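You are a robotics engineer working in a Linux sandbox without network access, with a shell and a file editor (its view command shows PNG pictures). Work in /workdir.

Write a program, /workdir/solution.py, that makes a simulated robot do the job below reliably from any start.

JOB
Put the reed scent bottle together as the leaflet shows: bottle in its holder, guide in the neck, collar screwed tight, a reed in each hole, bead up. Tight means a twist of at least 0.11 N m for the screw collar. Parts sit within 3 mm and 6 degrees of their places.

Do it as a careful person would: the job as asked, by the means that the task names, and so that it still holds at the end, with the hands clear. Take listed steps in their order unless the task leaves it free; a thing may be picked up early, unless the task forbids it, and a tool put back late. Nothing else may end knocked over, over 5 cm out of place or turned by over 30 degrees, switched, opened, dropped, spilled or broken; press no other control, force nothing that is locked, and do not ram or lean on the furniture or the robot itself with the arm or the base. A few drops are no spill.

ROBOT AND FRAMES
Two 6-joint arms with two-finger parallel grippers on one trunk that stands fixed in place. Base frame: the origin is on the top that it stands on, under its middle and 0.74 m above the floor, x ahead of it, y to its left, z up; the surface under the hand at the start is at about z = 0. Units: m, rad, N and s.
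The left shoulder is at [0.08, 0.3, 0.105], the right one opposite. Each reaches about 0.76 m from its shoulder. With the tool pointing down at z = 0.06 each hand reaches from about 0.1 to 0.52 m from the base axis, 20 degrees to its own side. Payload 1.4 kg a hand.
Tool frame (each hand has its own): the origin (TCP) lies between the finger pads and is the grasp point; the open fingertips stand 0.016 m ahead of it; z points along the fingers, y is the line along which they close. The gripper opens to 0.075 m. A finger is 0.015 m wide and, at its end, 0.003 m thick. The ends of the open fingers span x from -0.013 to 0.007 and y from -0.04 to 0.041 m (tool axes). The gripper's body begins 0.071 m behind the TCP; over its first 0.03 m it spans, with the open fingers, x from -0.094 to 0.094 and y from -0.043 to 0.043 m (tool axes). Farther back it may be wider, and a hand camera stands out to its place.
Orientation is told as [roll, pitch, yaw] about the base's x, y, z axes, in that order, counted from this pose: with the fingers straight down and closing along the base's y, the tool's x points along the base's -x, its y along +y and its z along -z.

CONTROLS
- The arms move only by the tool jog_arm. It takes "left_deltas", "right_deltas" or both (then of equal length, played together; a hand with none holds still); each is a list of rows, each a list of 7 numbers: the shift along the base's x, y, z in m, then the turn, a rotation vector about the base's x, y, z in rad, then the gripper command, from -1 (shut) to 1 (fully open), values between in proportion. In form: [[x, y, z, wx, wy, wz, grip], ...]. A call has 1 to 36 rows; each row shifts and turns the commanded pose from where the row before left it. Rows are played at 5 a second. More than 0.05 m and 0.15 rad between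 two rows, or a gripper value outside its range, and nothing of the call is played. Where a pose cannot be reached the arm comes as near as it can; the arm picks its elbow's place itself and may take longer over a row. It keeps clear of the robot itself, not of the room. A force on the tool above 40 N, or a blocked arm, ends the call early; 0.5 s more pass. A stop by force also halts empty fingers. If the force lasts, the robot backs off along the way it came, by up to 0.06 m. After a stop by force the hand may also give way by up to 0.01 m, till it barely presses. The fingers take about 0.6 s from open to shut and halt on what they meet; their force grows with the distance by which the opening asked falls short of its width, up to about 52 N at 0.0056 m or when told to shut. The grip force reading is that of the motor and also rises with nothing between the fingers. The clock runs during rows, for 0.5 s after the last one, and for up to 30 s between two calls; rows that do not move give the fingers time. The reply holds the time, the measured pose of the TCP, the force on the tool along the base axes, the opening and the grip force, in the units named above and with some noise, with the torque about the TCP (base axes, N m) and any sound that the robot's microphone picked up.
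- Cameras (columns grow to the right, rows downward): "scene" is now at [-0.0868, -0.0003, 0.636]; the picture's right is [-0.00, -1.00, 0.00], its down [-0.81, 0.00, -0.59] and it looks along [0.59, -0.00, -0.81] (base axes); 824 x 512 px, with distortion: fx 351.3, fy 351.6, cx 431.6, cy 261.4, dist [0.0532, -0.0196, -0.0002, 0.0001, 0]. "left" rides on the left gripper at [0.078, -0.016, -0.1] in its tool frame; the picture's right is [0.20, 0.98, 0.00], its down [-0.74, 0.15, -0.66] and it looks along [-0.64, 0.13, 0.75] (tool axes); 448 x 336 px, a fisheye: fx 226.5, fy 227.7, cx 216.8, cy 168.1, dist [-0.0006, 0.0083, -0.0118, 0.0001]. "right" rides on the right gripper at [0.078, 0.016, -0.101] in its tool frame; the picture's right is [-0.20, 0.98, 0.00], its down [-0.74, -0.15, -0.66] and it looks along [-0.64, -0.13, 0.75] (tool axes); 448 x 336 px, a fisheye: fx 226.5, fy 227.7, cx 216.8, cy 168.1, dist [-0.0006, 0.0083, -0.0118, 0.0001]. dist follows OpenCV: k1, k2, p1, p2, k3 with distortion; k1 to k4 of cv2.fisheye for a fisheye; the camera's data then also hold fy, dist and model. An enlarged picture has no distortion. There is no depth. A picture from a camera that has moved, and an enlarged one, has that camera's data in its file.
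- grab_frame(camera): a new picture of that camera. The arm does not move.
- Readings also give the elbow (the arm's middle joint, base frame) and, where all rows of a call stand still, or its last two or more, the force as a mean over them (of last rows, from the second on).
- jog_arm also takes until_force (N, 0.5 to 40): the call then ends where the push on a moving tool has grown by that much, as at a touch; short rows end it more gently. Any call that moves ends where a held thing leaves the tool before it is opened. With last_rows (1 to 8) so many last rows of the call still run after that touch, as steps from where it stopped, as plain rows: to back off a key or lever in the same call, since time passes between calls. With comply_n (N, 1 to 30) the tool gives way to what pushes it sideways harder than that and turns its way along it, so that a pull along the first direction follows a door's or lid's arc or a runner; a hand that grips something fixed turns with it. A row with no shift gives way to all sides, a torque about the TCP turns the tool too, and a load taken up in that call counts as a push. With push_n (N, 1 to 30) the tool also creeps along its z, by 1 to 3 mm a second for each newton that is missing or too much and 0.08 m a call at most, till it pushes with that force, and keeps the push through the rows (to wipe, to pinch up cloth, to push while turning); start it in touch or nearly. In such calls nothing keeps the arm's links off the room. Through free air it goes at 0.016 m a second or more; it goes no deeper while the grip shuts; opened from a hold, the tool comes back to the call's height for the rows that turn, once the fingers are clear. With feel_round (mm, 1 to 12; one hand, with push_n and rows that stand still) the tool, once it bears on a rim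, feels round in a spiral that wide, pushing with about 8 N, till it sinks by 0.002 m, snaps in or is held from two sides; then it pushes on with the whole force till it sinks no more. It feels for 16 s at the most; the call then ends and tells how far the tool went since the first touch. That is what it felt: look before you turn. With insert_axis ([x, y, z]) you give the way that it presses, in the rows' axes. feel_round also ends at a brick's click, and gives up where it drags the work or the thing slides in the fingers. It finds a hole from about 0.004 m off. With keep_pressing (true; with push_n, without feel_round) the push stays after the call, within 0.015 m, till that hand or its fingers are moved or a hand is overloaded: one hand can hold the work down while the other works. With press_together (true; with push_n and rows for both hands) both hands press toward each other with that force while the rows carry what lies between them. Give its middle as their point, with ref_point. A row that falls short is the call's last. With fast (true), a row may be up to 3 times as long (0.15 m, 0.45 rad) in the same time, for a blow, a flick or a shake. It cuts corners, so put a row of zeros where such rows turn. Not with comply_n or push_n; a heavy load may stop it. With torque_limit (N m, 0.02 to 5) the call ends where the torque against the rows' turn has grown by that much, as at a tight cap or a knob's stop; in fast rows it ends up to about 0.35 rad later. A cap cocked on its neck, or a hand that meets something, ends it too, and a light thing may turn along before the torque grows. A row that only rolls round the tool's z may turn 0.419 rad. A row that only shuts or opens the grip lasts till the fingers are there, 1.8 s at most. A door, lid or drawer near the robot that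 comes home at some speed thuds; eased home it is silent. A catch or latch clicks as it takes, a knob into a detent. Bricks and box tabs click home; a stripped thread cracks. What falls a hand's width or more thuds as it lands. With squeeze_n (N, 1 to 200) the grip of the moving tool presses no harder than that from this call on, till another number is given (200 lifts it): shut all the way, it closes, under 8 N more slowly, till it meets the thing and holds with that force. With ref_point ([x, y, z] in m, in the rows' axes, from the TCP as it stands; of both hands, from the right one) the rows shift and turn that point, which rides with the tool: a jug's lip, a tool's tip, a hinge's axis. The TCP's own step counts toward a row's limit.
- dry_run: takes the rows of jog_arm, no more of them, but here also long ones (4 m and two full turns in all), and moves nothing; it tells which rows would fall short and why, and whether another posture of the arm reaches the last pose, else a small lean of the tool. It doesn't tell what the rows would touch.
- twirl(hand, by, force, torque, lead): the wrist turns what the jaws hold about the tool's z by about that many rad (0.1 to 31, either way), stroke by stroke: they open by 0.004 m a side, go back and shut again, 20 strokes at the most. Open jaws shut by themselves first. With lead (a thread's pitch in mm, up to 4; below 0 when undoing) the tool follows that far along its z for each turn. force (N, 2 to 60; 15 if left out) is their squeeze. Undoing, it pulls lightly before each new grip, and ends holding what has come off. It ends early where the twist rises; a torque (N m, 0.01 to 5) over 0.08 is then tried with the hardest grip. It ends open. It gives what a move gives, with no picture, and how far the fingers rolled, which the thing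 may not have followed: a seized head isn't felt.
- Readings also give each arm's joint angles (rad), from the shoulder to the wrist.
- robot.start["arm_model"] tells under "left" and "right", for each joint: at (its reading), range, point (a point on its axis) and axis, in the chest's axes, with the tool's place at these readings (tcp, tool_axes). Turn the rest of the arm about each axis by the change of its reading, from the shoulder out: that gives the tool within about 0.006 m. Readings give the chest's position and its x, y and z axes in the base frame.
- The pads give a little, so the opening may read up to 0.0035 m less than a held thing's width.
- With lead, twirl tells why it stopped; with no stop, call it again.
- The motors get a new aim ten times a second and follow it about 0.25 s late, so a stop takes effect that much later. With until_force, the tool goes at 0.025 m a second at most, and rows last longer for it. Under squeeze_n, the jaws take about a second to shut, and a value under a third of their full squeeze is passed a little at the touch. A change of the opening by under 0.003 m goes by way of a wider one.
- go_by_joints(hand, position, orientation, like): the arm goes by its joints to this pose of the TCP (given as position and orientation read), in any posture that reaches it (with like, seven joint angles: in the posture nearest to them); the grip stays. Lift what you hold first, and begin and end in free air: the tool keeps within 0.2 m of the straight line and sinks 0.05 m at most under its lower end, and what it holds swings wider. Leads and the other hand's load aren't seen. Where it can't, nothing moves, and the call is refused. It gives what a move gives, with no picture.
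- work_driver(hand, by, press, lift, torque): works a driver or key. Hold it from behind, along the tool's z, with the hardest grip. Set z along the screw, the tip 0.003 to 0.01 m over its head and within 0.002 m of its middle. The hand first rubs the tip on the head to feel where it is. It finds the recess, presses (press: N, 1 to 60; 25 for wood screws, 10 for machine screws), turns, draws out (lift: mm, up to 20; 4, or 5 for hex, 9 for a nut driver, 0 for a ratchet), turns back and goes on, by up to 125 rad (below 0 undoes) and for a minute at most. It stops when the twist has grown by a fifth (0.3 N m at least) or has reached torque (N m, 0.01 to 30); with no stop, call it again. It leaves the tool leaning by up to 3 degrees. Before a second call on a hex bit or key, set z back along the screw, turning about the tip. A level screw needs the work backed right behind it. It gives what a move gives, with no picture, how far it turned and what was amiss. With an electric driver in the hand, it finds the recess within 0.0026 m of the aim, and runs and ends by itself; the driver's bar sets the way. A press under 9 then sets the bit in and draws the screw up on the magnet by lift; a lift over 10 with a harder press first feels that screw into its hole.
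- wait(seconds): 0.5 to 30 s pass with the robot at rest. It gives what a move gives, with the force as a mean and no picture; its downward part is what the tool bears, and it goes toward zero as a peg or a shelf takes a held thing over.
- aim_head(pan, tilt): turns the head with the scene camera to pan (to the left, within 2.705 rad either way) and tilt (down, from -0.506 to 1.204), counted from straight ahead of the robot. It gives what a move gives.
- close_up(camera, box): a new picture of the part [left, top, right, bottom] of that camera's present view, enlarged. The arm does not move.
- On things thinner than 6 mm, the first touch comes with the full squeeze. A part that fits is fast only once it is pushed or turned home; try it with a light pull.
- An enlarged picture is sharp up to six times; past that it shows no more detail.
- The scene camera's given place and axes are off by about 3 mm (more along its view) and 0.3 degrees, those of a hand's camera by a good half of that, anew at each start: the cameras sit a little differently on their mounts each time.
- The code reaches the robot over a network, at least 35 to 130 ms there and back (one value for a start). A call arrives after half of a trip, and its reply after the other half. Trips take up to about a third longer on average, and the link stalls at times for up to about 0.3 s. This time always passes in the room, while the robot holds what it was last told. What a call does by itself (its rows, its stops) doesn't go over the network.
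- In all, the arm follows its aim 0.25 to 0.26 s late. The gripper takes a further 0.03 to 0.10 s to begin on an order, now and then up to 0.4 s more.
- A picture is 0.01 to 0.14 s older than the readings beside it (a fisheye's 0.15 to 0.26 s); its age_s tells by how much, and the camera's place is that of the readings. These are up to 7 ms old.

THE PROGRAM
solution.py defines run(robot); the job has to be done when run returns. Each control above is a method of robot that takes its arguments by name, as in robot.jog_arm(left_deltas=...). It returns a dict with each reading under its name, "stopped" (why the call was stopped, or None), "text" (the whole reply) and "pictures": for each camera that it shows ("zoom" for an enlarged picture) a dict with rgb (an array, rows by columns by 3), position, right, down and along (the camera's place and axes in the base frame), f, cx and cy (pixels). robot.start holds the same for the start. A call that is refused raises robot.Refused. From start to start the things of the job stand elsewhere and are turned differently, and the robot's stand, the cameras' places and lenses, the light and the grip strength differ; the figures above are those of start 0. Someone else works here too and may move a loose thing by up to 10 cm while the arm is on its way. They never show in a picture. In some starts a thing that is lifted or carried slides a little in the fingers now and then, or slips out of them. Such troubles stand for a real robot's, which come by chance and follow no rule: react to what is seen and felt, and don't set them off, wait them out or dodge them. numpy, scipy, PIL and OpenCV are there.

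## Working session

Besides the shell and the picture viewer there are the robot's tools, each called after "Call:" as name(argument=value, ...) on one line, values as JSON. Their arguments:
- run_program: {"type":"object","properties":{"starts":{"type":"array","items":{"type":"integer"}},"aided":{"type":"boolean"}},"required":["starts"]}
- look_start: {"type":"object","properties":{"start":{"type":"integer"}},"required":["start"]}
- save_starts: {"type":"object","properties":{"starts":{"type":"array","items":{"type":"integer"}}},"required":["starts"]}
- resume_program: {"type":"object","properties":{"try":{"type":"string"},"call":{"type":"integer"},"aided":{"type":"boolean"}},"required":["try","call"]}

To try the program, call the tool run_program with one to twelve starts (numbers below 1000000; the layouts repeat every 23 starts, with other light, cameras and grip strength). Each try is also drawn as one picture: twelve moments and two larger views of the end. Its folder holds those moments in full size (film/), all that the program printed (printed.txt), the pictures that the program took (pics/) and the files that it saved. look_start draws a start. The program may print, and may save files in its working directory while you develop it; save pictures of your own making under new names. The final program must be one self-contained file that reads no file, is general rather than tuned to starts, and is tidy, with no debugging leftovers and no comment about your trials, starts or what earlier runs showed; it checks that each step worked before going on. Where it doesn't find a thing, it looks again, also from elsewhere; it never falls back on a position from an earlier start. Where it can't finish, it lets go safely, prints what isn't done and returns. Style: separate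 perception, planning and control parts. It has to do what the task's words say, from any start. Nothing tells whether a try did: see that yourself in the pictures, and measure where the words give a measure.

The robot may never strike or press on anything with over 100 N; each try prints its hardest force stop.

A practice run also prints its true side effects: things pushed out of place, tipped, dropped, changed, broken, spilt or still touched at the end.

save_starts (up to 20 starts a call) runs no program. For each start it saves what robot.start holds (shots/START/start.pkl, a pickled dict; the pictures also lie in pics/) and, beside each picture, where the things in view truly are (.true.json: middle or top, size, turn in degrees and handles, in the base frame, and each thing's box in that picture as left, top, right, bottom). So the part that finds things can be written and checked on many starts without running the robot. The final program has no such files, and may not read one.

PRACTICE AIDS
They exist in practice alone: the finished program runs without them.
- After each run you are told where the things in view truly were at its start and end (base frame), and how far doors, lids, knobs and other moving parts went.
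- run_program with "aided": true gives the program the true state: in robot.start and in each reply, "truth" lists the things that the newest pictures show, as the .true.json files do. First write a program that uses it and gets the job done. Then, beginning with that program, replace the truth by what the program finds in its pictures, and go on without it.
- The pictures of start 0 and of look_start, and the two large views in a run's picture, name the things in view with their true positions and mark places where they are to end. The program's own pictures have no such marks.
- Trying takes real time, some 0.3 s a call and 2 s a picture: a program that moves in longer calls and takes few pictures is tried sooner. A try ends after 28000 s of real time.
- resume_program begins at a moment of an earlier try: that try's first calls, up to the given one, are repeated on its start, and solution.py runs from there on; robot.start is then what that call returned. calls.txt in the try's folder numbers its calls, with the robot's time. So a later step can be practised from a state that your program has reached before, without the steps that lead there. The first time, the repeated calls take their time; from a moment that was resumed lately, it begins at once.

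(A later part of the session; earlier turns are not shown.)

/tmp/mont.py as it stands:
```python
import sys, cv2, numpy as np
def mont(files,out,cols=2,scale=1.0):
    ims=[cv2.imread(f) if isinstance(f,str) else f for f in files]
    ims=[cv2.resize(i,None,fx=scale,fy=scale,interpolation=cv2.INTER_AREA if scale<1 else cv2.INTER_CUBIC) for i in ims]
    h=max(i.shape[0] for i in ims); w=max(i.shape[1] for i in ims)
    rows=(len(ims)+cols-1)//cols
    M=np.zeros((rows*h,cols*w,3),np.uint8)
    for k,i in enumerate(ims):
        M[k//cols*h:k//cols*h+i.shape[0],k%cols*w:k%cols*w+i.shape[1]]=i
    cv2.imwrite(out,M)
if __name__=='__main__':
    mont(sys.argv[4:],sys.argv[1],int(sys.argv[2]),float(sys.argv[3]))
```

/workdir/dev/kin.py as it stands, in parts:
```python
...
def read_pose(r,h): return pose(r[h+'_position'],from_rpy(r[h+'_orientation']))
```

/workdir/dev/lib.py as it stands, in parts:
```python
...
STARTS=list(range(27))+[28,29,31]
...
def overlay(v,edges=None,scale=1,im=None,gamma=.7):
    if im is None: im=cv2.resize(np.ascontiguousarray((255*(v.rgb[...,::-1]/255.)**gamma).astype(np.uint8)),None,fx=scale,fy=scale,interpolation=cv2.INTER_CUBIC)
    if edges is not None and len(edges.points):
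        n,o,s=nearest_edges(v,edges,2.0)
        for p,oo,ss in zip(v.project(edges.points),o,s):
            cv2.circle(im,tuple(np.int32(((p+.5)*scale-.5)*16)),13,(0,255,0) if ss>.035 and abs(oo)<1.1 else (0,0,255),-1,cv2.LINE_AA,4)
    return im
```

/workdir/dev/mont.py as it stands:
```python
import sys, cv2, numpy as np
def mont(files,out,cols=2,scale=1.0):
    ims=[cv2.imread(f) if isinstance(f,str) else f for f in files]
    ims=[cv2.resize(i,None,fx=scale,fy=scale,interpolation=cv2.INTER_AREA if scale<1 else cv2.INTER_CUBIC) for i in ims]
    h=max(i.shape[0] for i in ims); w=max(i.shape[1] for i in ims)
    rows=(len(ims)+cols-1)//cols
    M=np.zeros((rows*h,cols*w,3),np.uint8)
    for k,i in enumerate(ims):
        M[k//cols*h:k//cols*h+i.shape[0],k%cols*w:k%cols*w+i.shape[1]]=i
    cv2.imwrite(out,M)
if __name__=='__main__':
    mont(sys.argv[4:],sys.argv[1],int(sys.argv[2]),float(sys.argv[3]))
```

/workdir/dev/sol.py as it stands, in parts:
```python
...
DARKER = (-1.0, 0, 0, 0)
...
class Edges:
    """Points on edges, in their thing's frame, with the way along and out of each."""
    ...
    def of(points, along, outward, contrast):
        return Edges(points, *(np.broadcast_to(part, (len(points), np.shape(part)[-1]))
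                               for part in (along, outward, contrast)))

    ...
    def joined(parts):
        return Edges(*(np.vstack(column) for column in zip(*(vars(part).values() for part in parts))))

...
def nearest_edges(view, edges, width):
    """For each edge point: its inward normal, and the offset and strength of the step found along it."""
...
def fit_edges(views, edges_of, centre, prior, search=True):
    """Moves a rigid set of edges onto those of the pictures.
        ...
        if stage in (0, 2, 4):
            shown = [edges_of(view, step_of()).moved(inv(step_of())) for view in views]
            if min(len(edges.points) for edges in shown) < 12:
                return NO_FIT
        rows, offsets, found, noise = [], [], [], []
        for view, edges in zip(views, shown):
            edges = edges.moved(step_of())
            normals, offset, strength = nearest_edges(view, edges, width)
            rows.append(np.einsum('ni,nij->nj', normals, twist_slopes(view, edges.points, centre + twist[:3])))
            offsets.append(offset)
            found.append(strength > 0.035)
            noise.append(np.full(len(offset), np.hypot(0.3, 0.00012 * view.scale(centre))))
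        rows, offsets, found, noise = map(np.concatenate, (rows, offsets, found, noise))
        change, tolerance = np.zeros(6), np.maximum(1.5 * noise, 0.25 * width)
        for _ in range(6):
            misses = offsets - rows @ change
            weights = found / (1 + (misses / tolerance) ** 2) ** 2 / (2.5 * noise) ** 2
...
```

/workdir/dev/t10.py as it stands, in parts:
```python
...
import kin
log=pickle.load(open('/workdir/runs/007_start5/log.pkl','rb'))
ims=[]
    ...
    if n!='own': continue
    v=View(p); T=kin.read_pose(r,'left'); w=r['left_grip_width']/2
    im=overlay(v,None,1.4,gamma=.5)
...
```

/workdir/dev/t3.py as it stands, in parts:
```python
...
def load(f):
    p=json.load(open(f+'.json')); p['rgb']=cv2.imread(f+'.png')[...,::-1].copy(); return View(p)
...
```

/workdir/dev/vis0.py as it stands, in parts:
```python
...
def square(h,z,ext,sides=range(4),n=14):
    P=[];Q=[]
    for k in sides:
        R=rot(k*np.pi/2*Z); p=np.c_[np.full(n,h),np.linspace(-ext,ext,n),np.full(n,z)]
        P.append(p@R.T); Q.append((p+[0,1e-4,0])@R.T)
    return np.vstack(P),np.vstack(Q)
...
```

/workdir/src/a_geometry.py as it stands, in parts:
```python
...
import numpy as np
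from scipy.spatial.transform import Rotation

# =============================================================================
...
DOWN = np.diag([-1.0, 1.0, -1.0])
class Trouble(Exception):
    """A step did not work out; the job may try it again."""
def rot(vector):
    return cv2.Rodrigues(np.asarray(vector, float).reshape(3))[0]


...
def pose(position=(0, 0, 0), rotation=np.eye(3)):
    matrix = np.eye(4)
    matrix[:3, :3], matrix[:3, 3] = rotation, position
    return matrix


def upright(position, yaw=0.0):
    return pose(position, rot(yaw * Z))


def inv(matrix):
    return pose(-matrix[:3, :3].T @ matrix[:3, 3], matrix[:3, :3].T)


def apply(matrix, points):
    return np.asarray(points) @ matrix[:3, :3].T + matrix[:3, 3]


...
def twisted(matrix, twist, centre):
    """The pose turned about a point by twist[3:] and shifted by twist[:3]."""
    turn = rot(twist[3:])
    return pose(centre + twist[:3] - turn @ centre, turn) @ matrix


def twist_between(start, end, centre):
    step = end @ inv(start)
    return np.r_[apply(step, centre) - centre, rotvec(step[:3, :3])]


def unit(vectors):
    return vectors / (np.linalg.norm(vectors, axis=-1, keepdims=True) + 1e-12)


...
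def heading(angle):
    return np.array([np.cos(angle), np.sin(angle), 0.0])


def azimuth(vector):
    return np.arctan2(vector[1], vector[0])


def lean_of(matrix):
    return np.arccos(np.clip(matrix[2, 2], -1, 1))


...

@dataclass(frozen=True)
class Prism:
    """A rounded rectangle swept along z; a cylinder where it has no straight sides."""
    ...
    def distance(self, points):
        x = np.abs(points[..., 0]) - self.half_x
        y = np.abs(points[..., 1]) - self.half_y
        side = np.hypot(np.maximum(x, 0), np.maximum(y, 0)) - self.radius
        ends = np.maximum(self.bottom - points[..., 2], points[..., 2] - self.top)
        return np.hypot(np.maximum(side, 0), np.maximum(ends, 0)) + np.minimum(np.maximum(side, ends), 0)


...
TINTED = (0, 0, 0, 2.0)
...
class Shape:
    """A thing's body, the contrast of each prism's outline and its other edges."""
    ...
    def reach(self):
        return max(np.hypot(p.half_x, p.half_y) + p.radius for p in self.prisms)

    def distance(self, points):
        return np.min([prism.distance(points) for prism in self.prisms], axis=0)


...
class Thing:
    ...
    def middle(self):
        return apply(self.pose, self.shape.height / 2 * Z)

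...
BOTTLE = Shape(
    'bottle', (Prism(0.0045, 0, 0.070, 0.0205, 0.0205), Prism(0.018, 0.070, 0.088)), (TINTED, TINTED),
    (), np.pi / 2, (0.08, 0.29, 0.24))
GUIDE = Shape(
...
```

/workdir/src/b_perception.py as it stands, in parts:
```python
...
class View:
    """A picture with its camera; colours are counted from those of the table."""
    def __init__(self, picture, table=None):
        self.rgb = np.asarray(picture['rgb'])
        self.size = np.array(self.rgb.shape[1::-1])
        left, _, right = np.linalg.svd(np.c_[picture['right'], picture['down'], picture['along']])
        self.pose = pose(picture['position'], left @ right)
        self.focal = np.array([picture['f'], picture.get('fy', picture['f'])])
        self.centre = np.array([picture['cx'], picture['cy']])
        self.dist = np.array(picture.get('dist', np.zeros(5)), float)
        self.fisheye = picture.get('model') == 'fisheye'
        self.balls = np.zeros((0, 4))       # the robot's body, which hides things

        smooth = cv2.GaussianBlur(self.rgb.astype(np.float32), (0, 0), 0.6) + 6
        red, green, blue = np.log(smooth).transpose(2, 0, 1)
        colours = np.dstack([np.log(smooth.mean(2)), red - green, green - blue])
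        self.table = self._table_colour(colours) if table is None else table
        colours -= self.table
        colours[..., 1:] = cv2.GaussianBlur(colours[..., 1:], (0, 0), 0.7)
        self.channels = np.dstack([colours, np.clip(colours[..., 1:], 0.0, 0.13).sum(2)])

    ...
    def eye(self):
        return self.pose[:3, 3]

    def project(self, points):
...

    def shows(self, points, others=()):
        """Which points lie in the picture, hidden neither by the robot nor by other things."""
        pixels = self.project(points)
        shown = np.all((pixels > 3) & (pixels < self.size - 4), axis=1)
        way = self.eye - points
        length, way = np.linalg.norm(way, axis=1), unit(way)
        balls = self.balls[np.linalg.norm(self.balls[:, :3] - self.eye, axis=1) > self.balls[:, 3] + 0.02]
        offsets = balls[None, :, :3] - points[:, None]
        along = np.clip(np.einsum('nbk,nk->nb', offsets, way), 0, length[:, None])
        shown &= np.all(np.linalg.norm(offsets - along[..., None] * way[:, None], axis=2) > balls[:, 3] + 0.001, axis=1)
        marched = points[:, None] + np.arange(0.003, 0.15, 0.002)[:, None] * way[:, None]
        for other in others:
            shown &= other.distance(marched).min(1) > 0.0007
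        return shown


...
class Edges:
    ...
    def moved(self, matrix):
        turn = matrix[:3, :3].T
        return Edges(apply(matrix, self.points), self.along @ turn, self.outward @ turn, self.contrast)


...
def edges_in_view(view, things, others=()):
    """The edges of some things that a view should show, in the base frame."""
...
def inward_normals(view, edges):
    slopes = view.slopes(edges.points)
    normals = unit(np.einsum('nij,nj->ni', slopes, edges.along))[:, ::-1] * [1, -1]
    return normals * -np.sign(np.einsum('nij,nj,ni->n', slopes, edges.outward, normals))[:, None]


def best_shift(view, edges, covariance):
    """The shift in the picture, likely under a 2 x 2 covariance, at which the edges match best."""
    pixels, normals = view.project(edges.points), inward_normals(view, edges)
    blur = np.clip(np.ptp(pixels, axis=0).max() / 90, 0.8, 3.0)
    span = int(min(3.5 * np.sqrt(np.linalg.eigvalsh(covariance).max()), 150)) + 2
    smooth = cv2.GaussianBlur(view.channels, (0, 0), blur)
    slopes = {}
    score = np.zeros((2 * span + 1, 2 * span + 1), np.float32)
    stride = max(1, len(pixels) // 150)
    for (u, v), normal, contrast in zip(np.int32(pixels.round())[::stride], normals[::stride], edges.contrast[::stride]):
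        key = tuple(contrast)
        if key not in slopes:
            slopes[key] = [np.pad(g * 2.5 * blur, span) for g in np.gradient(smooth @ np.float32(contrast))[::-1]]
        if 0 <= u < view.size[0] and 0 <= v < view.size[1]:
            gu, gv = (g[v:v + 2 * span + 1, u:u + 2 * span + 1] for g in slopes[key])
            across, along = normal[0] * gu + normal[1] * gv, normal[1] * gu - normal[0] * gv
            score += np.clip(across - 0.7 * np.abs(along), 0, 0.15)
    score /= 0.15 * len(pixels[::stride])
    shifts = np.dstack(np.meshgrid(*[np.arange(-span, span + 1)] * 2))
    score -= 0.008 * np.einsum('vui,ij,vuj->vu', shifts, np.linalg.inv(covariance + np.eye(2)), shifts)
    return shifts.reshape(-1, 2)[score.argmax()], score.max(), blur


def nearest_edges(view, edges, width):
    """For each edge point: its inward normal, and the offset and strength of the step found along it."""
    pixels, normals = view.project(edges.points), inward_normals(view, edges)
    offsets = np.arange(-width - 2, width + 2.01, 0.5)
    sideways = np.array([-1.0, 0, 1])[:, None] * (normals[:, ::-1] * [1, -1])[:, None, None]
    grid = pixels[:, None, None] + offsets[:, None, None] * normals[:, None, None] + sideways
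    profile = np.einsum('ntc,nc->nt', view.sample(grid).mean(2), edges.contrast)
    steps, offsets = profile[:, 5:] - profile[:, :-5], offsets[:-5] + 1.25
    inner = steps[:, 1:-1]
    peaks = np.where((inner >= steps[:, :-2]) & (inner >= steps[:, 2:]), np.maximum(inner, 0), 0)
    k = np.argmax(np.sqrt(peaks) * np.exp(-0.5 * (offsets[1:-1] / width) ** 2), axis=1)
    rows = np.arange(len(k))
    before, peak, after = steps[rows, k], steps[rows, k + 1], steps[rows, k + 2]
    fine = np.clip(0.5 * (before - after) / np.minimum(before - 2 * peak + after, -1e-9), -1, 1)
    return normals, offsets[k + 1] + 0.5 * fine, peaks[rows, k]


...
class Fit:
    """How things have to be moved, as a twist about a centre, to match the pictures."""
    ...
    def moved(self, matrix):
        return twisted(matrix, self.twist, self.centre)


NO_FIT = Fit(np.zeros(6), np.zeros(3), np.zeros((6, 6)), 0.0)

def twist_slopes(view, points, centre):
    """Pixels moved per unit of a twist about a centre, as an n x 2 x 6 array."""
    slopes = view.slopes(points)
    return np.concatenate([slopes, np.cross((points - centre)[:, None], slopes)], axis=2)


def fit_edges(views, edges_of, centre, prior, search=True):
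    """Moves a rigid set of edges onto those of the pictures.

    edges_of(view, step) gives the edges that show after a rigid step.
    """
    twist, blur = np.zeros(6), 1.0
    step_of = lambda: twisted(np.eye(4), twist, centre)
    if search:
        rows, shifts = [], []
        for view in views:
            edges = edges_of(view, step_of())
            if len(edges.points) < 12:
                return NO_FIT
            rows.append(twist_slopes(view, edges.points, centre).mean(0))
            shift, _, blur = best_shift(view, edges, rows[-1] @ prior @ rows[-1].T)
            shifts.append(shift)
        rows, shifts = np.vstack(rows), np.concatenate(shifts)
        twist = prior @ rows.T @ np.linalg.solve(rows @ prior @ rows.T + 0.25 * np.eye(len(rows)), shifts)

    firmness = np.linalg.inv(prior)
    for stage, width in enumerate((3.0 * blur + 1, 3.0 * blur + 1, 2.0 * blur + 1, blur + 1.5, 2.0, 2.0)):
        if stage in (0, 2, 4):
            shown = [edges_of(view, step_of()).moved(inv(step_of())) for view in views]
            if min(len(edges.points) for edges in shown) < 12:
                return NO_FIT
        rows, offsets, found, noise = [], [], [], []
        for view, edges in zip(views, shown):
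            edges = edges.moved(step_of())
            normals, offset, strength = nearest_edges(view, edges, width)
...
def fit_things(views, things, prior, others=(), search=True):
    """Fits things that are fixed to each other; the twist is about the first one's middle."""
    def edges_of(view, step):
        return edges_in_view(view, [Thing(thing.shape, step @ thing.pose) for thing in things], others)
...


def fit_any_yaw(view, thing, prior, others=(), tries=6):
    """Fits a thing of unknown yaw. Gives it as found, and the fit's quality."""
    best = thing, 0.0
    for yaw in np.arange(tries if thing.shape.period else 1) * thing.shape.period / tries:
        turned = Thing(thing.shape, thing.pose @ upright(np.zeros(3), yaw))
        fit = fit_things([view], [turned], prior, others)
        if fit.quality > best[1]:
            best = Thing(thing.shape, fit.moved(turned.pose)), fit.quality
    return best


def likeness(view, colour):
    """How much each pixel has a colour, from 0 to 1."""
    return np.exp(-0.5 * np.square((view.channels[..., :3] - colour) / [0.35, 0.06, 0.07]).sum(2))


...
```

View /workdir/pics/t.png

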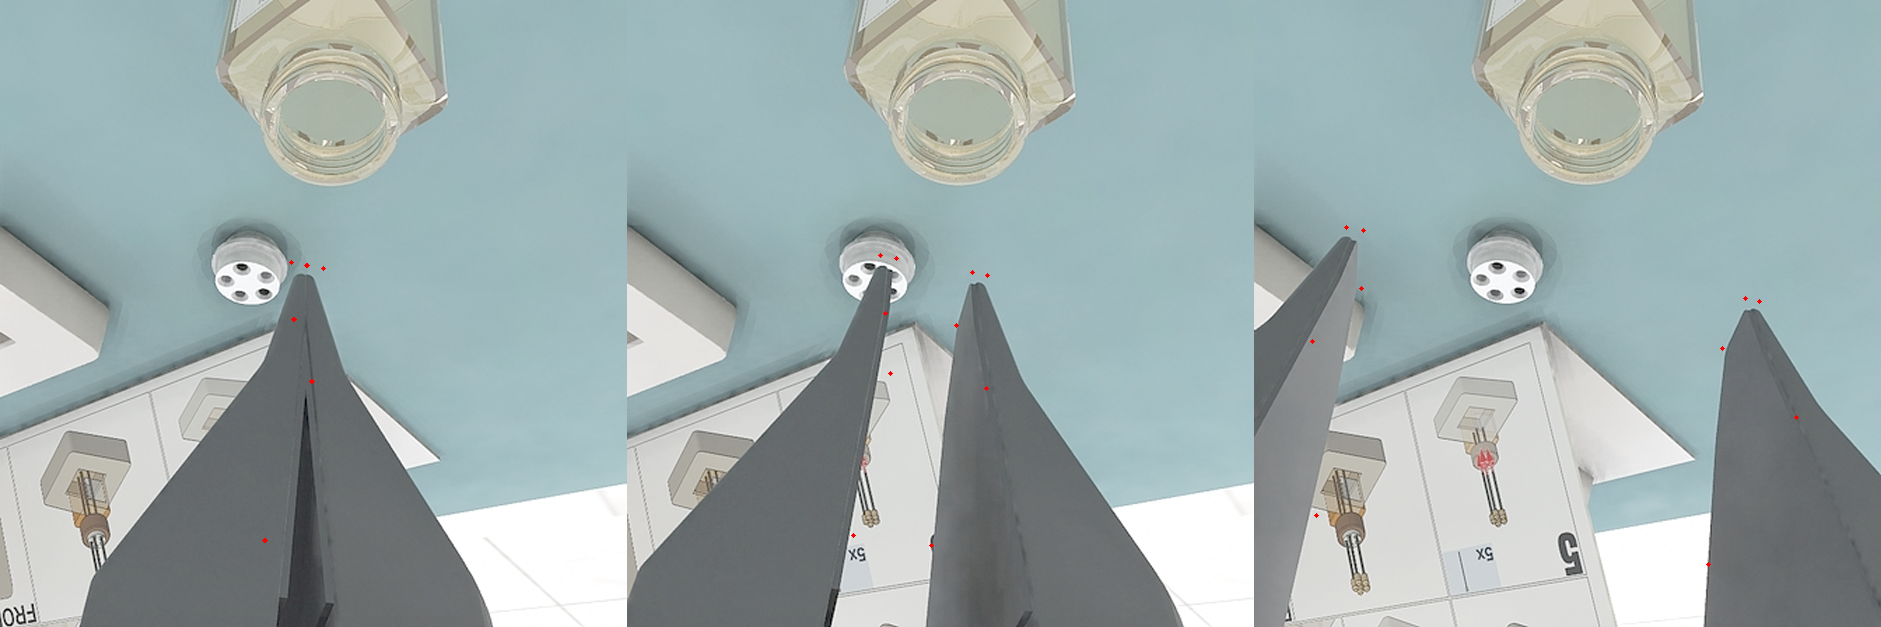

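```bash
cd /workdir; cat > src/c_planning.py <<'EOF'
# =============================================================================
# Planning
# =============================================================================

# Each joint's place in the link before it, and its axis.
JOINT_PLACES = np.array([[0, 0, 0], [0.02, 0, 0], [0, 0, 0.264], [-0.06, 0, 0.245], [0, 0, 0.074], [0, 0, 0]])
JOINT_AXES = np.array([Z, Y, Y, Y, -X, -Z])
LOW = np.array([-2.58, -1.536, 0.035, -1.536, -1.536, -2.059])
HIGH = np.array([2.58, 2.059, 3.054, 1.536, 1.536, 2.059])
TCP = np.array([0.044, 0, 0.1663])
WIDEST = 0.075


def balls_along(start, end, radius, count):
    return np.c_[np.linspace(start, end, count), np.full(count, radius)]


# The arm as convex groups of balls (x, y, z, radius), each with the link that carries it; 6 is the tool.
ARM_PARTS = (
    (0, balls_along([0, 0, -0.07], [0.015, 0, 0.0], 0.048, 3)),
    (1, balls_along([0, 0, 0.05], [0, 0, 0.22], 0.04, 5)),
    (2, balls_along([0, 0, 0], [-0.06, 0, 0.05], 0.052, 3)),
    (2, balls_along([-0.06, 0, 0.09], [-0.06, 0, 0.245], 0.04, 5)),
    (3, np.array([[0, 0, 0.037, 0.04], [0, 0, 0.074, 0.04], [-0.045, 0, 0.074, 0.04]])),
    (6, balls_along([-0.044, 0, -0.145], [-0.044, 0, -0.112], 0.035, 2)),
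    (6, np.vstack([balls_along([-0.081, y, -0.085], [-0.001, y, -0.085], 0.015, 5) for y in (-0.029, 0, 0.029)])))
# A finger's sections: z, least and greatest x, thickness.
FINGER_SECTIONS = ((0.0135, -0.008, 0.007, 0.003), (0.006, -0.014, 0.008, 0.004), (-0.004, -0.021, 0.008, 0.005),
                   (-0.015, -0.030, 0.009, 0.007), (-0.028, -0.040, 0.010, 0.011), (-0.042, -0.052, 0.011, 0.015),
                   (-0.058, -0.075, 0.012, 0.020))


def finger_parts(opening):
    """The two fingers, each as a tip and a root."""
    parts = []
    for sign in (1, -1):
        rows = []
        for z, least, greatest, thickness in FINGER_SECTIONS:
            radius, y = max(thickness / 2, 0.0025), sign * (opening + thickness) / 2
            count = 3 if z > -0.01 else 4
            rows.append(balls_along([least + radius, y, z], [greatest - radius, y, z], radius, count))
        parts += [np.vstack(rows[:4]), np.vstack(rows[3:])]
    return parts


def hull_points(shape):
    """Points round a shape's surface, as balls of no size."""
    ways = np.array([heading(angle) for angle in np.arange(8) * np.pi / 4])
    points = [np.sign(ways.round(6)) * [p.half_x, p.half_y, 0] + p.radius * ways + z * Z
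              for p in shape.prisms for z in np.linspace(p.bottom, p.top, 2 + int((p.top - p.bottom) / 0.03))]
    return np.pad(np.vstack(points), ((0, 0), (0, 1)))


class ArmModel:
    """Where an arm and its camera truly are at given joint readings.

    The errors are learnt from pictures by a Kalman filter: offsets of the joints, their bending under
    the arm's weight, their play, and twists of the arm's stand and of the camera on its mount.
    """
    OFFSET, BEND, PLAY, STAND, MOUNT = slice(0, 6), slice(6, 9), slice(9, 15), slice(15, 21), slice(21, 27)
    PLAY_SPREAD = np.array([0.003, 0.002, 0.003, 0.005, 0.005, 0.005])

    def __init__(self, sign):
        self.sign = sign
        self.base = np.array([0.06, 0.3 * sign, 0.105])
        self.mount = np.eye(4)
        self.errors = np.zeros(27)
        self.covariance = np.diag(np.square(np.r_[
            np.full(6, 0.025), 0.03, 0.06, 0.06, self.PLAY_SPREAD,
            0.004, 0.004, 0.002, 0.003, 0.003, 0.005, np.full(3, 0.002), np.full(3, 0.003)]))
        self.last_seen = np.zeros(6)

    def frames(self, joints):
        """The poses of the links and the tool as read, for joint angles of shape (..., 6)."""
        joints = np.asarray(joints)
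        steps = np.tile(np.eye(4), (*joints.shape, 1, 1))
        steps[..., :3, :3] = Rotation.from_rotvec(
            (joints[..., None] * JOINT_AXES).reshape(-1, 3)).as_matrix().reshape(*joints.shape, 3, 3)
        steps[..., :3, 3] = JOINT_PLACES
        frames = list(itertools.accumulate(np.moveaxis(steps, -3, 0), np.matmul, initial=pose(self.base)))[1:]
        return np.stack(frames + [frames[-1] @ pose(TCP)], axis=-3)

    def read_tool(self, joints):
        return self.frames(joints)[..., 6, :, :]

    def read_joints(self, tool):
        """The joint angles at which the tool is read to have a pose; not finite where it is out of reach."""
        wrist = apply(tool, -TCP) - self.base
        turn = azimuth(wrist)
        hand = rot(-turn * Z) @ tool[:3, :3] @ DOWN
        pitch = np.arctan2(hand[0, 2], hand[2, 2])
        out = np.hypot(*wrist[:2]) - JOINT_PLACES[1, 0] + JOINT_PLACES[4, 2] * np.sin(pitch)
        up = wrist[2] + JOINT_PLACES[4, 2] * np.cos(pitch)
        upper, fore = np.linalg.norm(JOINT_PLACES[2:4], axis=1)
        cosine = (out ** 2 + up ** 2 - upper ** 2 - fore ** 2) / (2 * upper * fore)
        bend = np.arccos(cosine) if abs(cosine) < 1 else np.nan
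        shoulder = np.arctan2(out, up) - np.arctan2(fore * np.sin(bend), upper + fore * np.cos(bend))
        elbow = bend + np.arctan2(-JOINT_PLACES[3, 0], JOINT_PLACES[3, 2])
        return np.array([turn, shoulder, elbow, pitch + np.pi - shoulder - elbow,
                         -np.arcsin(np.clip(hand[1, 2], -1, 1)), np.arctan2(hand[1, 0], hand[1, 1])])

    def true_frames(self, joints, errors=None):
        errors = self.errors if errors is None else errors
        frames = self.frames(joints)
        outward = np.einsum('...lk,...k->...l', frames[..., :3, 3], frames[..., 0, :3, 0])
        hand = (outward[..., 5:6] + outward[..., 6:]) / 2
        true = joints + errors[self.OFFSET] + errors[self.PLAY]
        true[..., 1:4] += errors[self.BEND] * (hand - outward[..., 1:4] - [0.3, 0.2, 0.0])
        return twisted(np.eye(4), errors[self.STAND], self.base) @ self.frames(true)

    def tool(self, joints):
        return self.true_frames(joints)[..., 6, :, :]

    def camera_in_tool(self, errors=None):
        errors = self.errors if errors is None else errors
        return twisted(self.mount, errors[self.MOUNT], self.mount[:3, 3])

    def camera(self, joints, errors=None):
        return self.true_frames(joints, errors)[6] @ self.camera_in_tool(errors)

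    def joints_for(self, tool, rounds=3):
        """The readings at which the tool truly has a pose, or None where the arm cannot take it."""
        joints = self.read_joints(tool)
        for _ in range(rounds):
            if np.isfinite(joints).all():
                joints = self.read_joints(tool @ inv(self.tool(joints)) @ self.read_tool(joints))
        return joints if leeway(joints) > 0.025 else None

    def _slopes(self, joints, centre):
        camera = self.camera(joints)
        return np.array([twist_between(camera, self.camera(joints, self.errors + step), centre)
                         for step in 1e-5 * np.eye(27)]).T / 1e-5

    def doubt(self, joints, centre):
        """The covariance of the camera's pose, as a twist about a centre."""
        kept = np.ones(27)
        kept[self.PLAY] = np.exp(-np.linalg.norm(joints - self.last_seen) / 0.4)
        self.last_seen = joints
        self.errors = self.errors * kept
        self.covariance = self.covariance * np.outer(kept, kept)
        self.covariance[self.PLAY, self.PLAY] += np.diag(self.PLAY_SPREAD ** 2 * (1 - kept[self.PLAY] ** 2))
        slopes = self._slopes(joints, centre)
        return slopes @ self.covariance @ slopes.T

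    def _learn(self, slopes, miss, noise):
        gain = self.covariance @ slopes.T @ np.linalg.inv(slopes @ self.covariance @ slopes.T + noise)
        self.errors = self.errors + gain @ miss
        kept = np.eye(27) - gain @ slopes
        self.covariance = kept @ self.covariance @ kept.T + gain @ noise @ gain.T

    def learn_camera(self, joints, camera, centre, noise):
        """Takes in a measured pose of the camera, whose noise is a twist about a centre."""
        self._learn(self._slopes(joints, centre), twist_between(self.camera(joints), camera, centre), noise)

    def learn_mount(self, shift, noise):
        """Takes in how far the camera sits from where it was thought to, in the tool's frame."""
        self._learn(np.eye(27)[self.MOUNT][:3], shift, noise)

    def parts(self, joints, opening, load=None):
        """The arm's groups of balls in the base frame, each of shape (..., n, 4); a held thing comes last."""
        camera = self.mount[:3, 3] + [0.008, 0, -0.008]
        in_tool = [balls_along([0.03, camera[1], -0.10], camera, 0.022, 3), *finger_parts(opening)]
        if load is not None:
            in_tool.append(np.pad(apply(load.pose, hull_points(load.shape)[:, :3]), ((0, 0), (0, 1))))
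        frames = self.true_frames(np.asarray(joints))
        parts = []
        for link, balls in (*ARM_PARTS, *((6, balls) for balls in in_tool)):
            frame = frames[..., link, :3, :]
            centres = np.einsum('...ij,nj->...ni', frame[..., :3], balls[:, :3]) + frame[..., None, :, 3]
            parts.append(np.concatenate([centres, np.broadcast_to(balls[:, 3:], (*centres.shape[:-1], 1))], -1))
        return parts


def leeway(joints):
    """How far the joints are from their nearest stop."""
    return np.minimum(joints - LOW, HIGH - joints).min() if np.isfinite(joints).all() else -1.0


POLE = Thing(Shape('pole', (Prism(0.065, 0, 0.9),), (None,)), pose((-0.02, 0, 0)))
ROOM_HALF_WIDTH = 0.66


class Space:
    """The room that an arm has to move in, with its fingers at an opening and perhaps with a load."""
    MARGIN = 0.03

    def __init__(self, model, things, other_arm, opening, load=None):
        self.model, self.things, self.opening, self.load = model, [POLE, *things], opening, load
        self.other_arm = np.vstack(other_arm[:7] + [part[::3] for part in other_arm[7:]])

    def clearance(self, joints):
        """The least distance to anything, for joint angles of shape (n, 6)."""
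        parts = self.model.parts(joints, self.opening, self.load)
        balls, hand = np.concatenate(parts[1:], axis=1), np.concatenate(parts[5:], axis=1)
        gaps = [balls[..., 2], ROOM_HALF_WIDTH - np.abs(balls[..., 1])]
        gaps += [thing.distance(balls[..., :3]) for thing in self.things]
        gaps.append((cdist(balls[..., :3].reshape(-1, 3), self.other_arm[:, :3]) - self.other_arm[:, 3])
                    .min(1).reshape(balls.shape[:2]))
        own = np.concatenate([parts[0], parts[1][:, :3]], axis=1)[:, None]
        to_own = np.linalg.norm(hand[:, :, None, :3] - own[..., :3], axis=3) - own[..., 3] - hand[:, :, None, 3]
        return np.minimum((np.min(gaps, axis=0) - balls[..., 3]).min(1), to_own.min((1, 2)))

    def cost(self, tools, least):
        """What speaks against taking these tool poses one after the other, and the joints at the first."""
        joints = [self.model.joints_for(tool, rounds=1) for tool in tools]
        if any(angles is None for angles in joints):
            return np.inf, None
        room, clearance = min(map(leeway, joints)), self.clearance(np.array(joints)).min()
        if room < 0.07 or clearance < least:
            return np.inf, None
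        return (4 * max(0.25 - room, 0) + 60 * max(least + 0.02 - clearance, 0)
                + 0.3 * abs(joints[0][4]) + 0.1 * abs(joints[0][5])), joints[0]

    def _waypoints(self, start, goal):
        points = []
        tilts = (0.0,) if self.load is not None else (0.0, 0.5, 1.0)
        for joints in np.linspace(start, goal, 5):
            tool, outward = self.model.read_tool(joints), heading(joints[0])
            for lift, pull, tilt in itertools.product((0, 0.025, 0.06, 0.11, 0.18), (0, 0.06, 0.14, -0.07), tilts):
                twist = np.r_[lift * Z - pull * outward, tilt * np.cross(outward, Z)]
                points.append(self.model.read_joints(twisted(tool, twist, tool[:3, 3])))
        return np.array([start, goal] + [point for point in points if leeway(point) > 0.06])

    def path(self, start, goal):
        """A clear way between two postures, as a list of postures; a load stays level."""
        ends = self.model.tool(np.array([start, goal]))
        at_ends = self.clearance(np.array([start, goal])) - 0.002
        leans = [lean_of(end @ self.load.pose) for end in ends] if self.load is not None else None

        def is_clear(joints):
            tools = self.model.tool(joints)
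            away = np.linalg.norm(tools[:, None, :3, 3] - ends[:, :3, 3], axis=2)
            clear = self.clearance(joints) > np.minimum(self.MARGIN, (at_ends + 0.1 * away).min(1))
            if leans is not None:
                clear &= (tools @ self.load.pose)[:, 2, 2] > np.cos(max(leans) + 0.2)
            return clear

        def is_open(first, second):
            return is_clear(np.linspace(first, second, 3 + int(np.abs(second - first).max() / 0.035))).all()

        if is_open(start, goal):
            return [start, goal]
        points = self._waypoints(start, goal)
        points = points[np.r_[True, True, is_clear(points[2:])]]
        lengths = cdist(*[points * [1, 1, 0.8, 0.5, 0.5, 0.3]] * 2) + 0.15
        queue, came_from = [(0.0, 0.0, 0, 0)], {}
        for _ in range(1500):
            if not queue:
                break
            _, so_far, node, before = heapq.heappop(queue)
            if node in came_from or (node and not is_open(points[before], points[node])):
                continue
            came_from[node] = before
            if node == 1:
                way = [1]
                while way[-1]:
                    way.append(came_from[way[-1]])
                return list(points[way[::-1]])
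            for after in set(range(len(points))) - set(came_from):
                length = so_far + lengths[node, after]
                heapq.heappush(queue, (length + 2 * lengths[after, 1] * (after != 1), length, after, node))
        raise Trouble('there is no clear way for the arm')
EOF
python3 - <<'EOF'
import re
p='/workdir/src/a_geometry.py'; s=open(p).read()
s=s.replace("from scipy.spatial.transform import Rotation\n","from scipy.spatial.distance import cdist\nfrom scipy.spatial.transform import Rotation\n")
s=s.replace("""(Prism(0.0045, 0, 0.070, 0.0205, 0.0205), Prism(0.018, 0.070, 0.088)), (TINTED, TINTED),
    (), np.pi / 2""","""(Prism(0.0045, 0, 0.0675, 0.0205, 0.0205), Prism(0.003, 0.0675, 0.070, 0.0195, 0.0195),
               Prism(0.018, 0.070, 0.088)), (TINTED, TINTED, TINTED),
    (), np.pi / 2""")
open(p,'w').write(s)
p='/workdir/src/b_perception.py'; s=open(p).read()
s=s.replace("""        self.balls = np.zeros((0, 4))       # the robot's body, which hides things
""","""        self.hidden = np.zeros(self.rgb.shape[:2], np.uint8)
""")
a=s.index("    def shows("); b=s.index("@dataclass\nclass Edges")
s=s[:a]+'''    def hide(self, parts):
        """Marks where the picture shows the robot, given as convex groups of balls."""
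        ways = np.array([[np.cos(angle), np.sin(angle)] for angle in np.arange(10) * np.pi / 5])
        for balls in parts:
            sights = balls[:, :3] - self.eye
            balls = balls[sights @ self.pose[:3, 2] > np.maximum(balls[:, 3], 0.3 * np.linalg.norm(sights, axis=1))]
            if len(balls):
                sights = unit(balls[:, :3] - self.eye)
                right = unit(np.cross(self.pose[:3, 1], sights))
                around = np.einsum('wa,abk->bwk', ways, np.array([right, np.cross(sights, right)]))
                outline = self.project(balls[:, None, :3] + (balls[:, None, 3:] + 0.0005) * around).reshape(-1, 2)
                cv2.fillConvexPoly(self.hidden, cv2.convexHull(np.int32(outline.clip(-9000, 9000))), 1)
        return self

    def shows(self, points, others=()):
        """Which points lie in the picture, hidden neither by the robot nor by other things."""
        pixels = self.project(points)
        shown = np.all((pixels > 3) & (pixels < self.size - 4), axis=1)
        shown[shown] = self.hidden[tuple(np.int32(pixels[shown].round()).T[::-1])] == 0
        ways = unit(self.eye - points)
        for other in others:
            size = np.hypot(other.shape.reach, other.shape.height / 2)
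            along = ((other.middle - points) * ways).sum(1)
            near = shown & (np.linalg.norm(points + along[:, None] * ways - other.middle, axis=1) < size)
            depths = np.maximum(along[near, None] + np.arange(-size, size, 0.002), 0.003)
            shown[near] = other.distance(points[near, None] + depths[..., None] * ways[near, None]).min(1) > 0.0007
        return shown


'''+s[b:]
a=s.index("def best_shift("); b=s.index("def nearest_edges")
s=s[:a]+'''def best_shift(view, edges, covariance):
    """The shift in the picture, likely under a 2 x 2 covariance, at which the edges match best.

    Gives it with its score and with the size in pixels of the cells that were searched.
    """
    stride = max(1, len(edges.points) // 130)
    edges = edges[::stride]
    pixels, normals = view.project(edges.points), inward_normals(view, edges)
    cell = int(np.clip(np.ptp(pixels, axis=0).max() / 70, 1, 4))
    span = int(min(3.3 * np.sqrt(np.linalg.eigvalsh(covariance).max()) / cell, 70)) + 2
    slopes = {}
    score = np.zeros((2 * span + 1, 2 * span + 1), np.float32)
    for (u, v), normal, contrast in zip(np.int32((pixels + 0.5) // cell), np.float32(normals), map(tuple, edges.contrast)):
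        if contrast not in slopes:
            slopes[contrast] = np.pad(view.gradient(contrast, cell), ((0, 0), (span, span + 1), (span, span + 1)))
        if 0 <= u <= view.size[0] // cell and 0 <= v <= view.size[1] // cell:
            gu, gv = slopes[contrast][:, v:v + 2 * span + 1, u:u + 2 * span + 1]
            across, along = normal[0] * gu + normal[1] * gv, normal[1] * gu - normal[0] * gv
            score += np.clip(across - 0.7 * np.abs(along), 0, 0.06)
    score /= 0.06 * len(pixels)
    shifts = cell * np.dstack(np.meshgrid(*[np.arange(-span, span + 1)] * 2))
    score -= 0.008 * ((shifts @ np.linalg.inv(covariance + cell ** 2 * np.eye(2))) * shifts).sum(2)
    return shifts.reshape(-1, 2)[score.argmax()], score.max(), cell


'''+s[b:]
s=s.replace('''    def hide(self, parts):''','''    def gradient(self, contrast, cell):
        """The slopes along columns and rows of a mix of the channels, shrunk to cells of some pixels."""
        if (contrast, cell) not in self._gradients:
            columns, rows = self.size // cell
            mix = self.channels[:rows * cell, :columns * cell] @ np.float32(contrast)
            mix = cv2.GaussianBlur(cv2.resize(mix, (columns, rows), interpolation=cv2.INTER_AREA), (0, 0), 0.8)
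            self._gradients[contrast, cell] = np.array(np.gradient(mix)[::-1])
        return self._gradients[contrast, cell]

    def hide(self, parts):''')
s=s.replace('''np.uint8)

        smooth''','''np.uint8)
        self._gradients = {}

        smooth''')
a=s.index("def fit_any_yaw("); b=s.index("def likeness")
s=s[:a]+'''def fit_any_yaw(view, thing, prior, others=()):
    """Fits a thing of unknown yaw. Gives it as found, and the fit."""
    slopes = twist_slopes(view, thing.middle[None], thing.middle)[0]
    tries = []
    for yaw in np.linspace(0, thing.shape.period, max(1, int(thing.shape.period / 0.13)), endpoint=False):
        turned = Thing(thing.shape, thing.pose @ upright(np.zeros(3), yaw))
        edges = edges_in_view(view, [turned], others)
        if len(edges.points) >= FEWEST_EDGES:
            tries.append((best_shift(view, edges, slopes @ prior @ slopes.T)[1], yaw, turned))
    fits = [(turned, fit_things([view], [turned], prior, others)) for _, _, turned in sorted(tries)[-2:]]
    turned, fit = max(fits, key=lambda pair: pair[1].quality, default=(thing, NO_FIT))
    return Thing(thing.shape, fit.moved(turned.pose)), fit


'''+s[b:]
s=s.replace("< 12:","< FEWEST_EDGES:").replace("NO_FIT = Fit(","FEWEST_EDGES = 12\nNO_FIT = Fit(")
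s=s.replace("twist, blur = np.zeros(6), 1.0","twist, cell = np.zeros(6), 1").replace("shift, _, blur = best_shift","shift, _, cell = best_shift")
s=s.replace("(3.0 * blur + 1, 3.0 * blur + 1, 2.0 * blur + 1, blur + 1.5, 2.0, 2.0)","(2.5 * cell + 1, 2.5 * cell + 1, 1.5 * cell + 1, cell + 1.5, 2.0, 2.0)")
open(p,'w').write(s)
EOF
cat > dev/t11.py <<'EOF'
from lib import *
import kin
ims=[]
for i in (0,9,19):
    s=pickle.load(open(f'/workdir/shots/{i}/start.pkl','rb')); v=View(s['pictures']['scene'])
    for h,sg in (('left',1),('right',-1)):
        m=ArmModel(sg); T=kin.read_pose(s,h); a=m.read_joints(T); m.mount=inv(T)@View(s['pictures'][h]).pose
        print(np.abs(m.read_tool(a)-T).max(), (a-kin.joints(s,h))*1000)
        P=m.parts(a,.075); v.hide(P)
    vh=View(s['pictures']['right']).hide(P[8:])
    for w in (v,vh):
        im=overlay(w); cv2.drawContours(im,cv2.findContours(w.hidden,cv2.RETR_LIST,cv2.CHAIN_APPROX_NONE)[0],-1,(0,0,255),1); ims.append(im)
mont(ims[:4],'pics/t.png',2,1)
EOF
python3 dev/t11.py
```

```text
3.8033812210791496e-16 [-1.54  0.02 -0.6   0.8   0.85  0.54]
2.220446049250313e-16 [-0.41 -0.46  0.86 -0.16  0.35  0.41]
3.3306690738754696e-16 [-1.01 -1.2   0.94  0.49 -0.2  -0.99]
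2.220446049250313e-16 [ 0.04 -0.82  2.56 -1.55  0.39 -2.04]
2.220446049250313e-16 [ 0.65  2.03 -1.54  0.82  0.77 -0.65]
2.220446049250313e-16 [ 1.02  0.78 -0.8   0.25  0.05 -0.03]
```

View /workdir/pics/t.png

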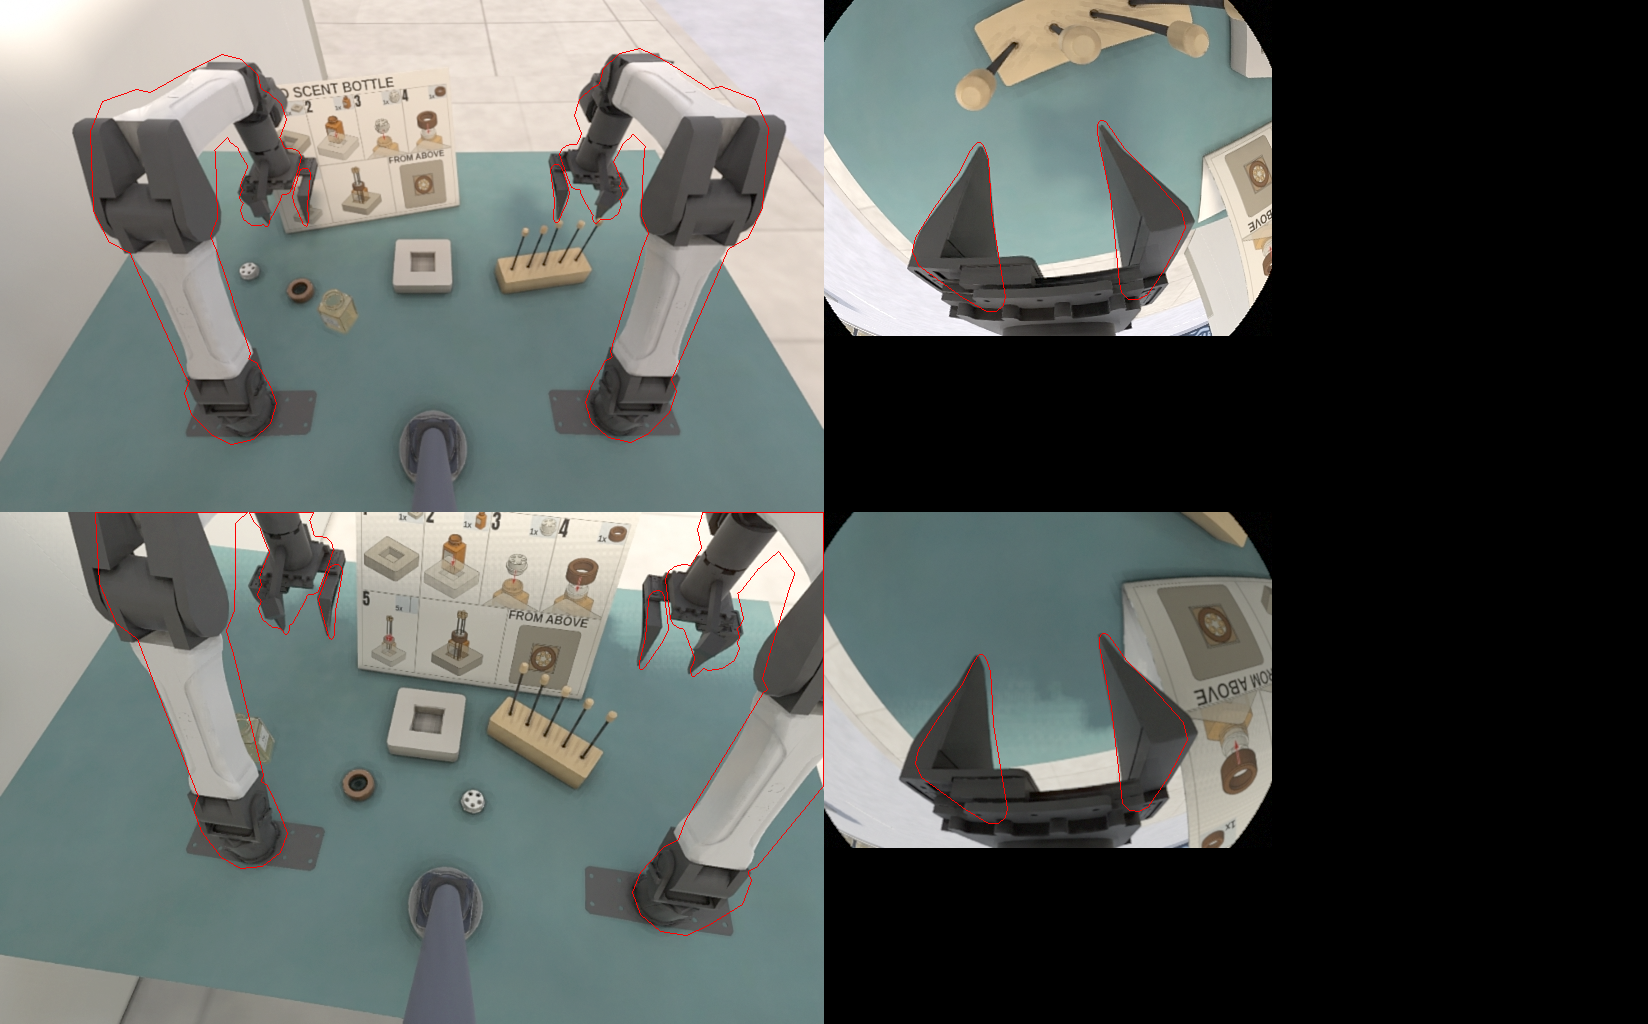

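```bash
cd /workdir; cat > dev/t12.py <<'EOF'
from lib import *
import kin
def edges(p,w):
    out=[]
    for s in (1,-1):
        for a,b,o,n in (((.007,p[0],.0135),(.008,p[1],-.004),(0,1,0),9),((.008,p[2],-.012),(.009,p[3],-.03),(0,1,0),7),((p[4],0,.004),(p[5],0,-.012),(0,-1,0),9),((p[6],.0005,.016),(p[6],.0015,.016),(0,0,1),2)):
            P=(np.linspace(a,b,n)+[0,w,0])*[1,s,1]
            out.append(Edges.of(P,unit(P[-1]-P[0]),np.multiply(o,[1,s,1]),DARKER))
    return Edges.joined(out)
D=[]
for i in STARTS:
    s=pickle.load(open(f'/workdir/shots/{i}/start.pkl','rb'))
    for h in ('left','right'):
        v=View(s['pictures'][h]); v.pose=inv(kin.read_pose(s,h))@v.pose; D.append((v,s[h+'_grip_width']/2,i,h))
log=pickle.load(open('/workdir/runs/007_start5/log.pkl','rb'))
for n,g,r,pic in log:
    if n=='own' and g>-1: v=View(pic); v.pose=inv(kin.read_pose(r,'left'))@v.pose; D.append((v,r['left_grip_width']/2,5,'zoom'))
p=np.array([.002,.004,.006,.015,-.013,-.025,.006]); prior=np.diag(np.square([.002]*3+[1e-5]*3))
for it in range(7):
    A=[];b=[];tw=[];Q=[]
    for v,w,i,h in D:
        f=fit_edges([v],lambda view,step:edges(p,w).moved(step),np.zeros(3),prior); tw.append(f.twist[:3]); Q.append(f.quality)
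        E=edges(p,w).moved(pose(f.twist[:3])); n,o,s=nearest_edges(v,E,3.0 if it<3 else 2.0)
        J=np.array([((v.project(edges(p+d,w).points+f.twist[:3])-v.project(E.points))*n).sum(1)/1e-5 for d in 1e-5*np.eye(7)]).T
        Jt=np.einsum('ni,nij->nj',n,v.slopes(E.points)); W=np.sqrt((s>.05)/(1+(o/(1.5 if it<3 else .7))**2)**2)/.4
        J=J*W[:,None]; Jt=Jt*W[:,None]; r=o*W
        Jt2=np.vstack([Jt,np.eye(3)/.002]); J2=np.vstack([J,np.zeros((3,7))]); r2=np.r_[r,-f.twist[:3]/.002]
        Pn=np.eye(len(r2))-Jt2@np.linalg.pinv(Jt2); A.append(Pn@J2); b.append(Pn@r2)
    p=p+np.linalg.lstsq(np.vstack(A),np.concatenate(b),rcond=None)[0]; tw=np.array(tw)*1000
    print(p*1000,'mean',tw[:60].mean(0),'sd',tw[:60].std(0),'q',np.percentile(Q,[0,10,50]))
print(tw[10],tw[-2:],Q[-2:], np.sqrt(np.diag(np.linalg.inv(f.information[:3,:3])))*1000)
print('left',tw[0:60:2].mean(0),'right',tw[1:60:2].mean(0))
ims=[]
for k in (-1,-2,10):
    v,w,i,h=D[k]; im=overlay(v,edges(p,w).moved(pose(tw[k]/1000)),1.4 if k<0 else 3); ims.append(im if k<0 else im[250:850,350:1000])
mont(ims,'pics/t.png',3,1)
EOF
python3 dev/t12.py
```

```text
[  2.41   4.84   6.41  14.73 -13.35 -24.86   6.01] mean [ 0.19 -0.59  0.39] sd [1.51 1.27 1.22] q [0.48 0.61 0.7 ]
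[  2.59   4.99   6.37  12.45 -13.41 -24.72   6.01] mean [-0.38 -0.59 -0.15] sd [1.56 1.27 1.47] q [0.48 0.74 0.8 ]
[  2.78   5.16   6.51  12.7  -13.25 -24.52   6.17] mean [-0.56 -0.58 -0.08] sd [1.56 1.27 1.49] q [0.69 0.94 1.  ]
[  2.77   5.14   6.48  12.68 -13.25 -24.53   6.17] mean [-0.76 -0.58 -0.04] sd [1.56 1.27 1.49] q [0.69 0.94 1.  ]
[  2.78   5.14   6.47  12.68 -13.25 -24.54   6.17] mean [-0.74 -0.58 -0.04] sd [1.56 1.27 1.49] q [0.67 0.94 1.  ]
[  2.77   5.13   6.47  12.67 -13.25 -24.54   6.17] mean [-0.74 -0.59 -0.04] sd [1.56 1.27 1.49] q [0.67 0.94 1.  ]
[  2.77   5.13   6.46  12.67 -13.26 -24.54   6.17] mean [-0.74 -0.58 -0.04] sd [1.56 1.27 1.49] q [0.69 0.94 1.  ]
[-0.72 -1.05 -1.1 ] [[-0.52 -0.4  -0.49]
 [-0.41 -0.67 -0.33]] [np.float64(0.6851851851851852), np.float64(0.7407407407407407)] [0.15 0.08 0.5 ]
left [-0.54 -0.87  0.31] right [-0.94 -0.3  -0.38]
```

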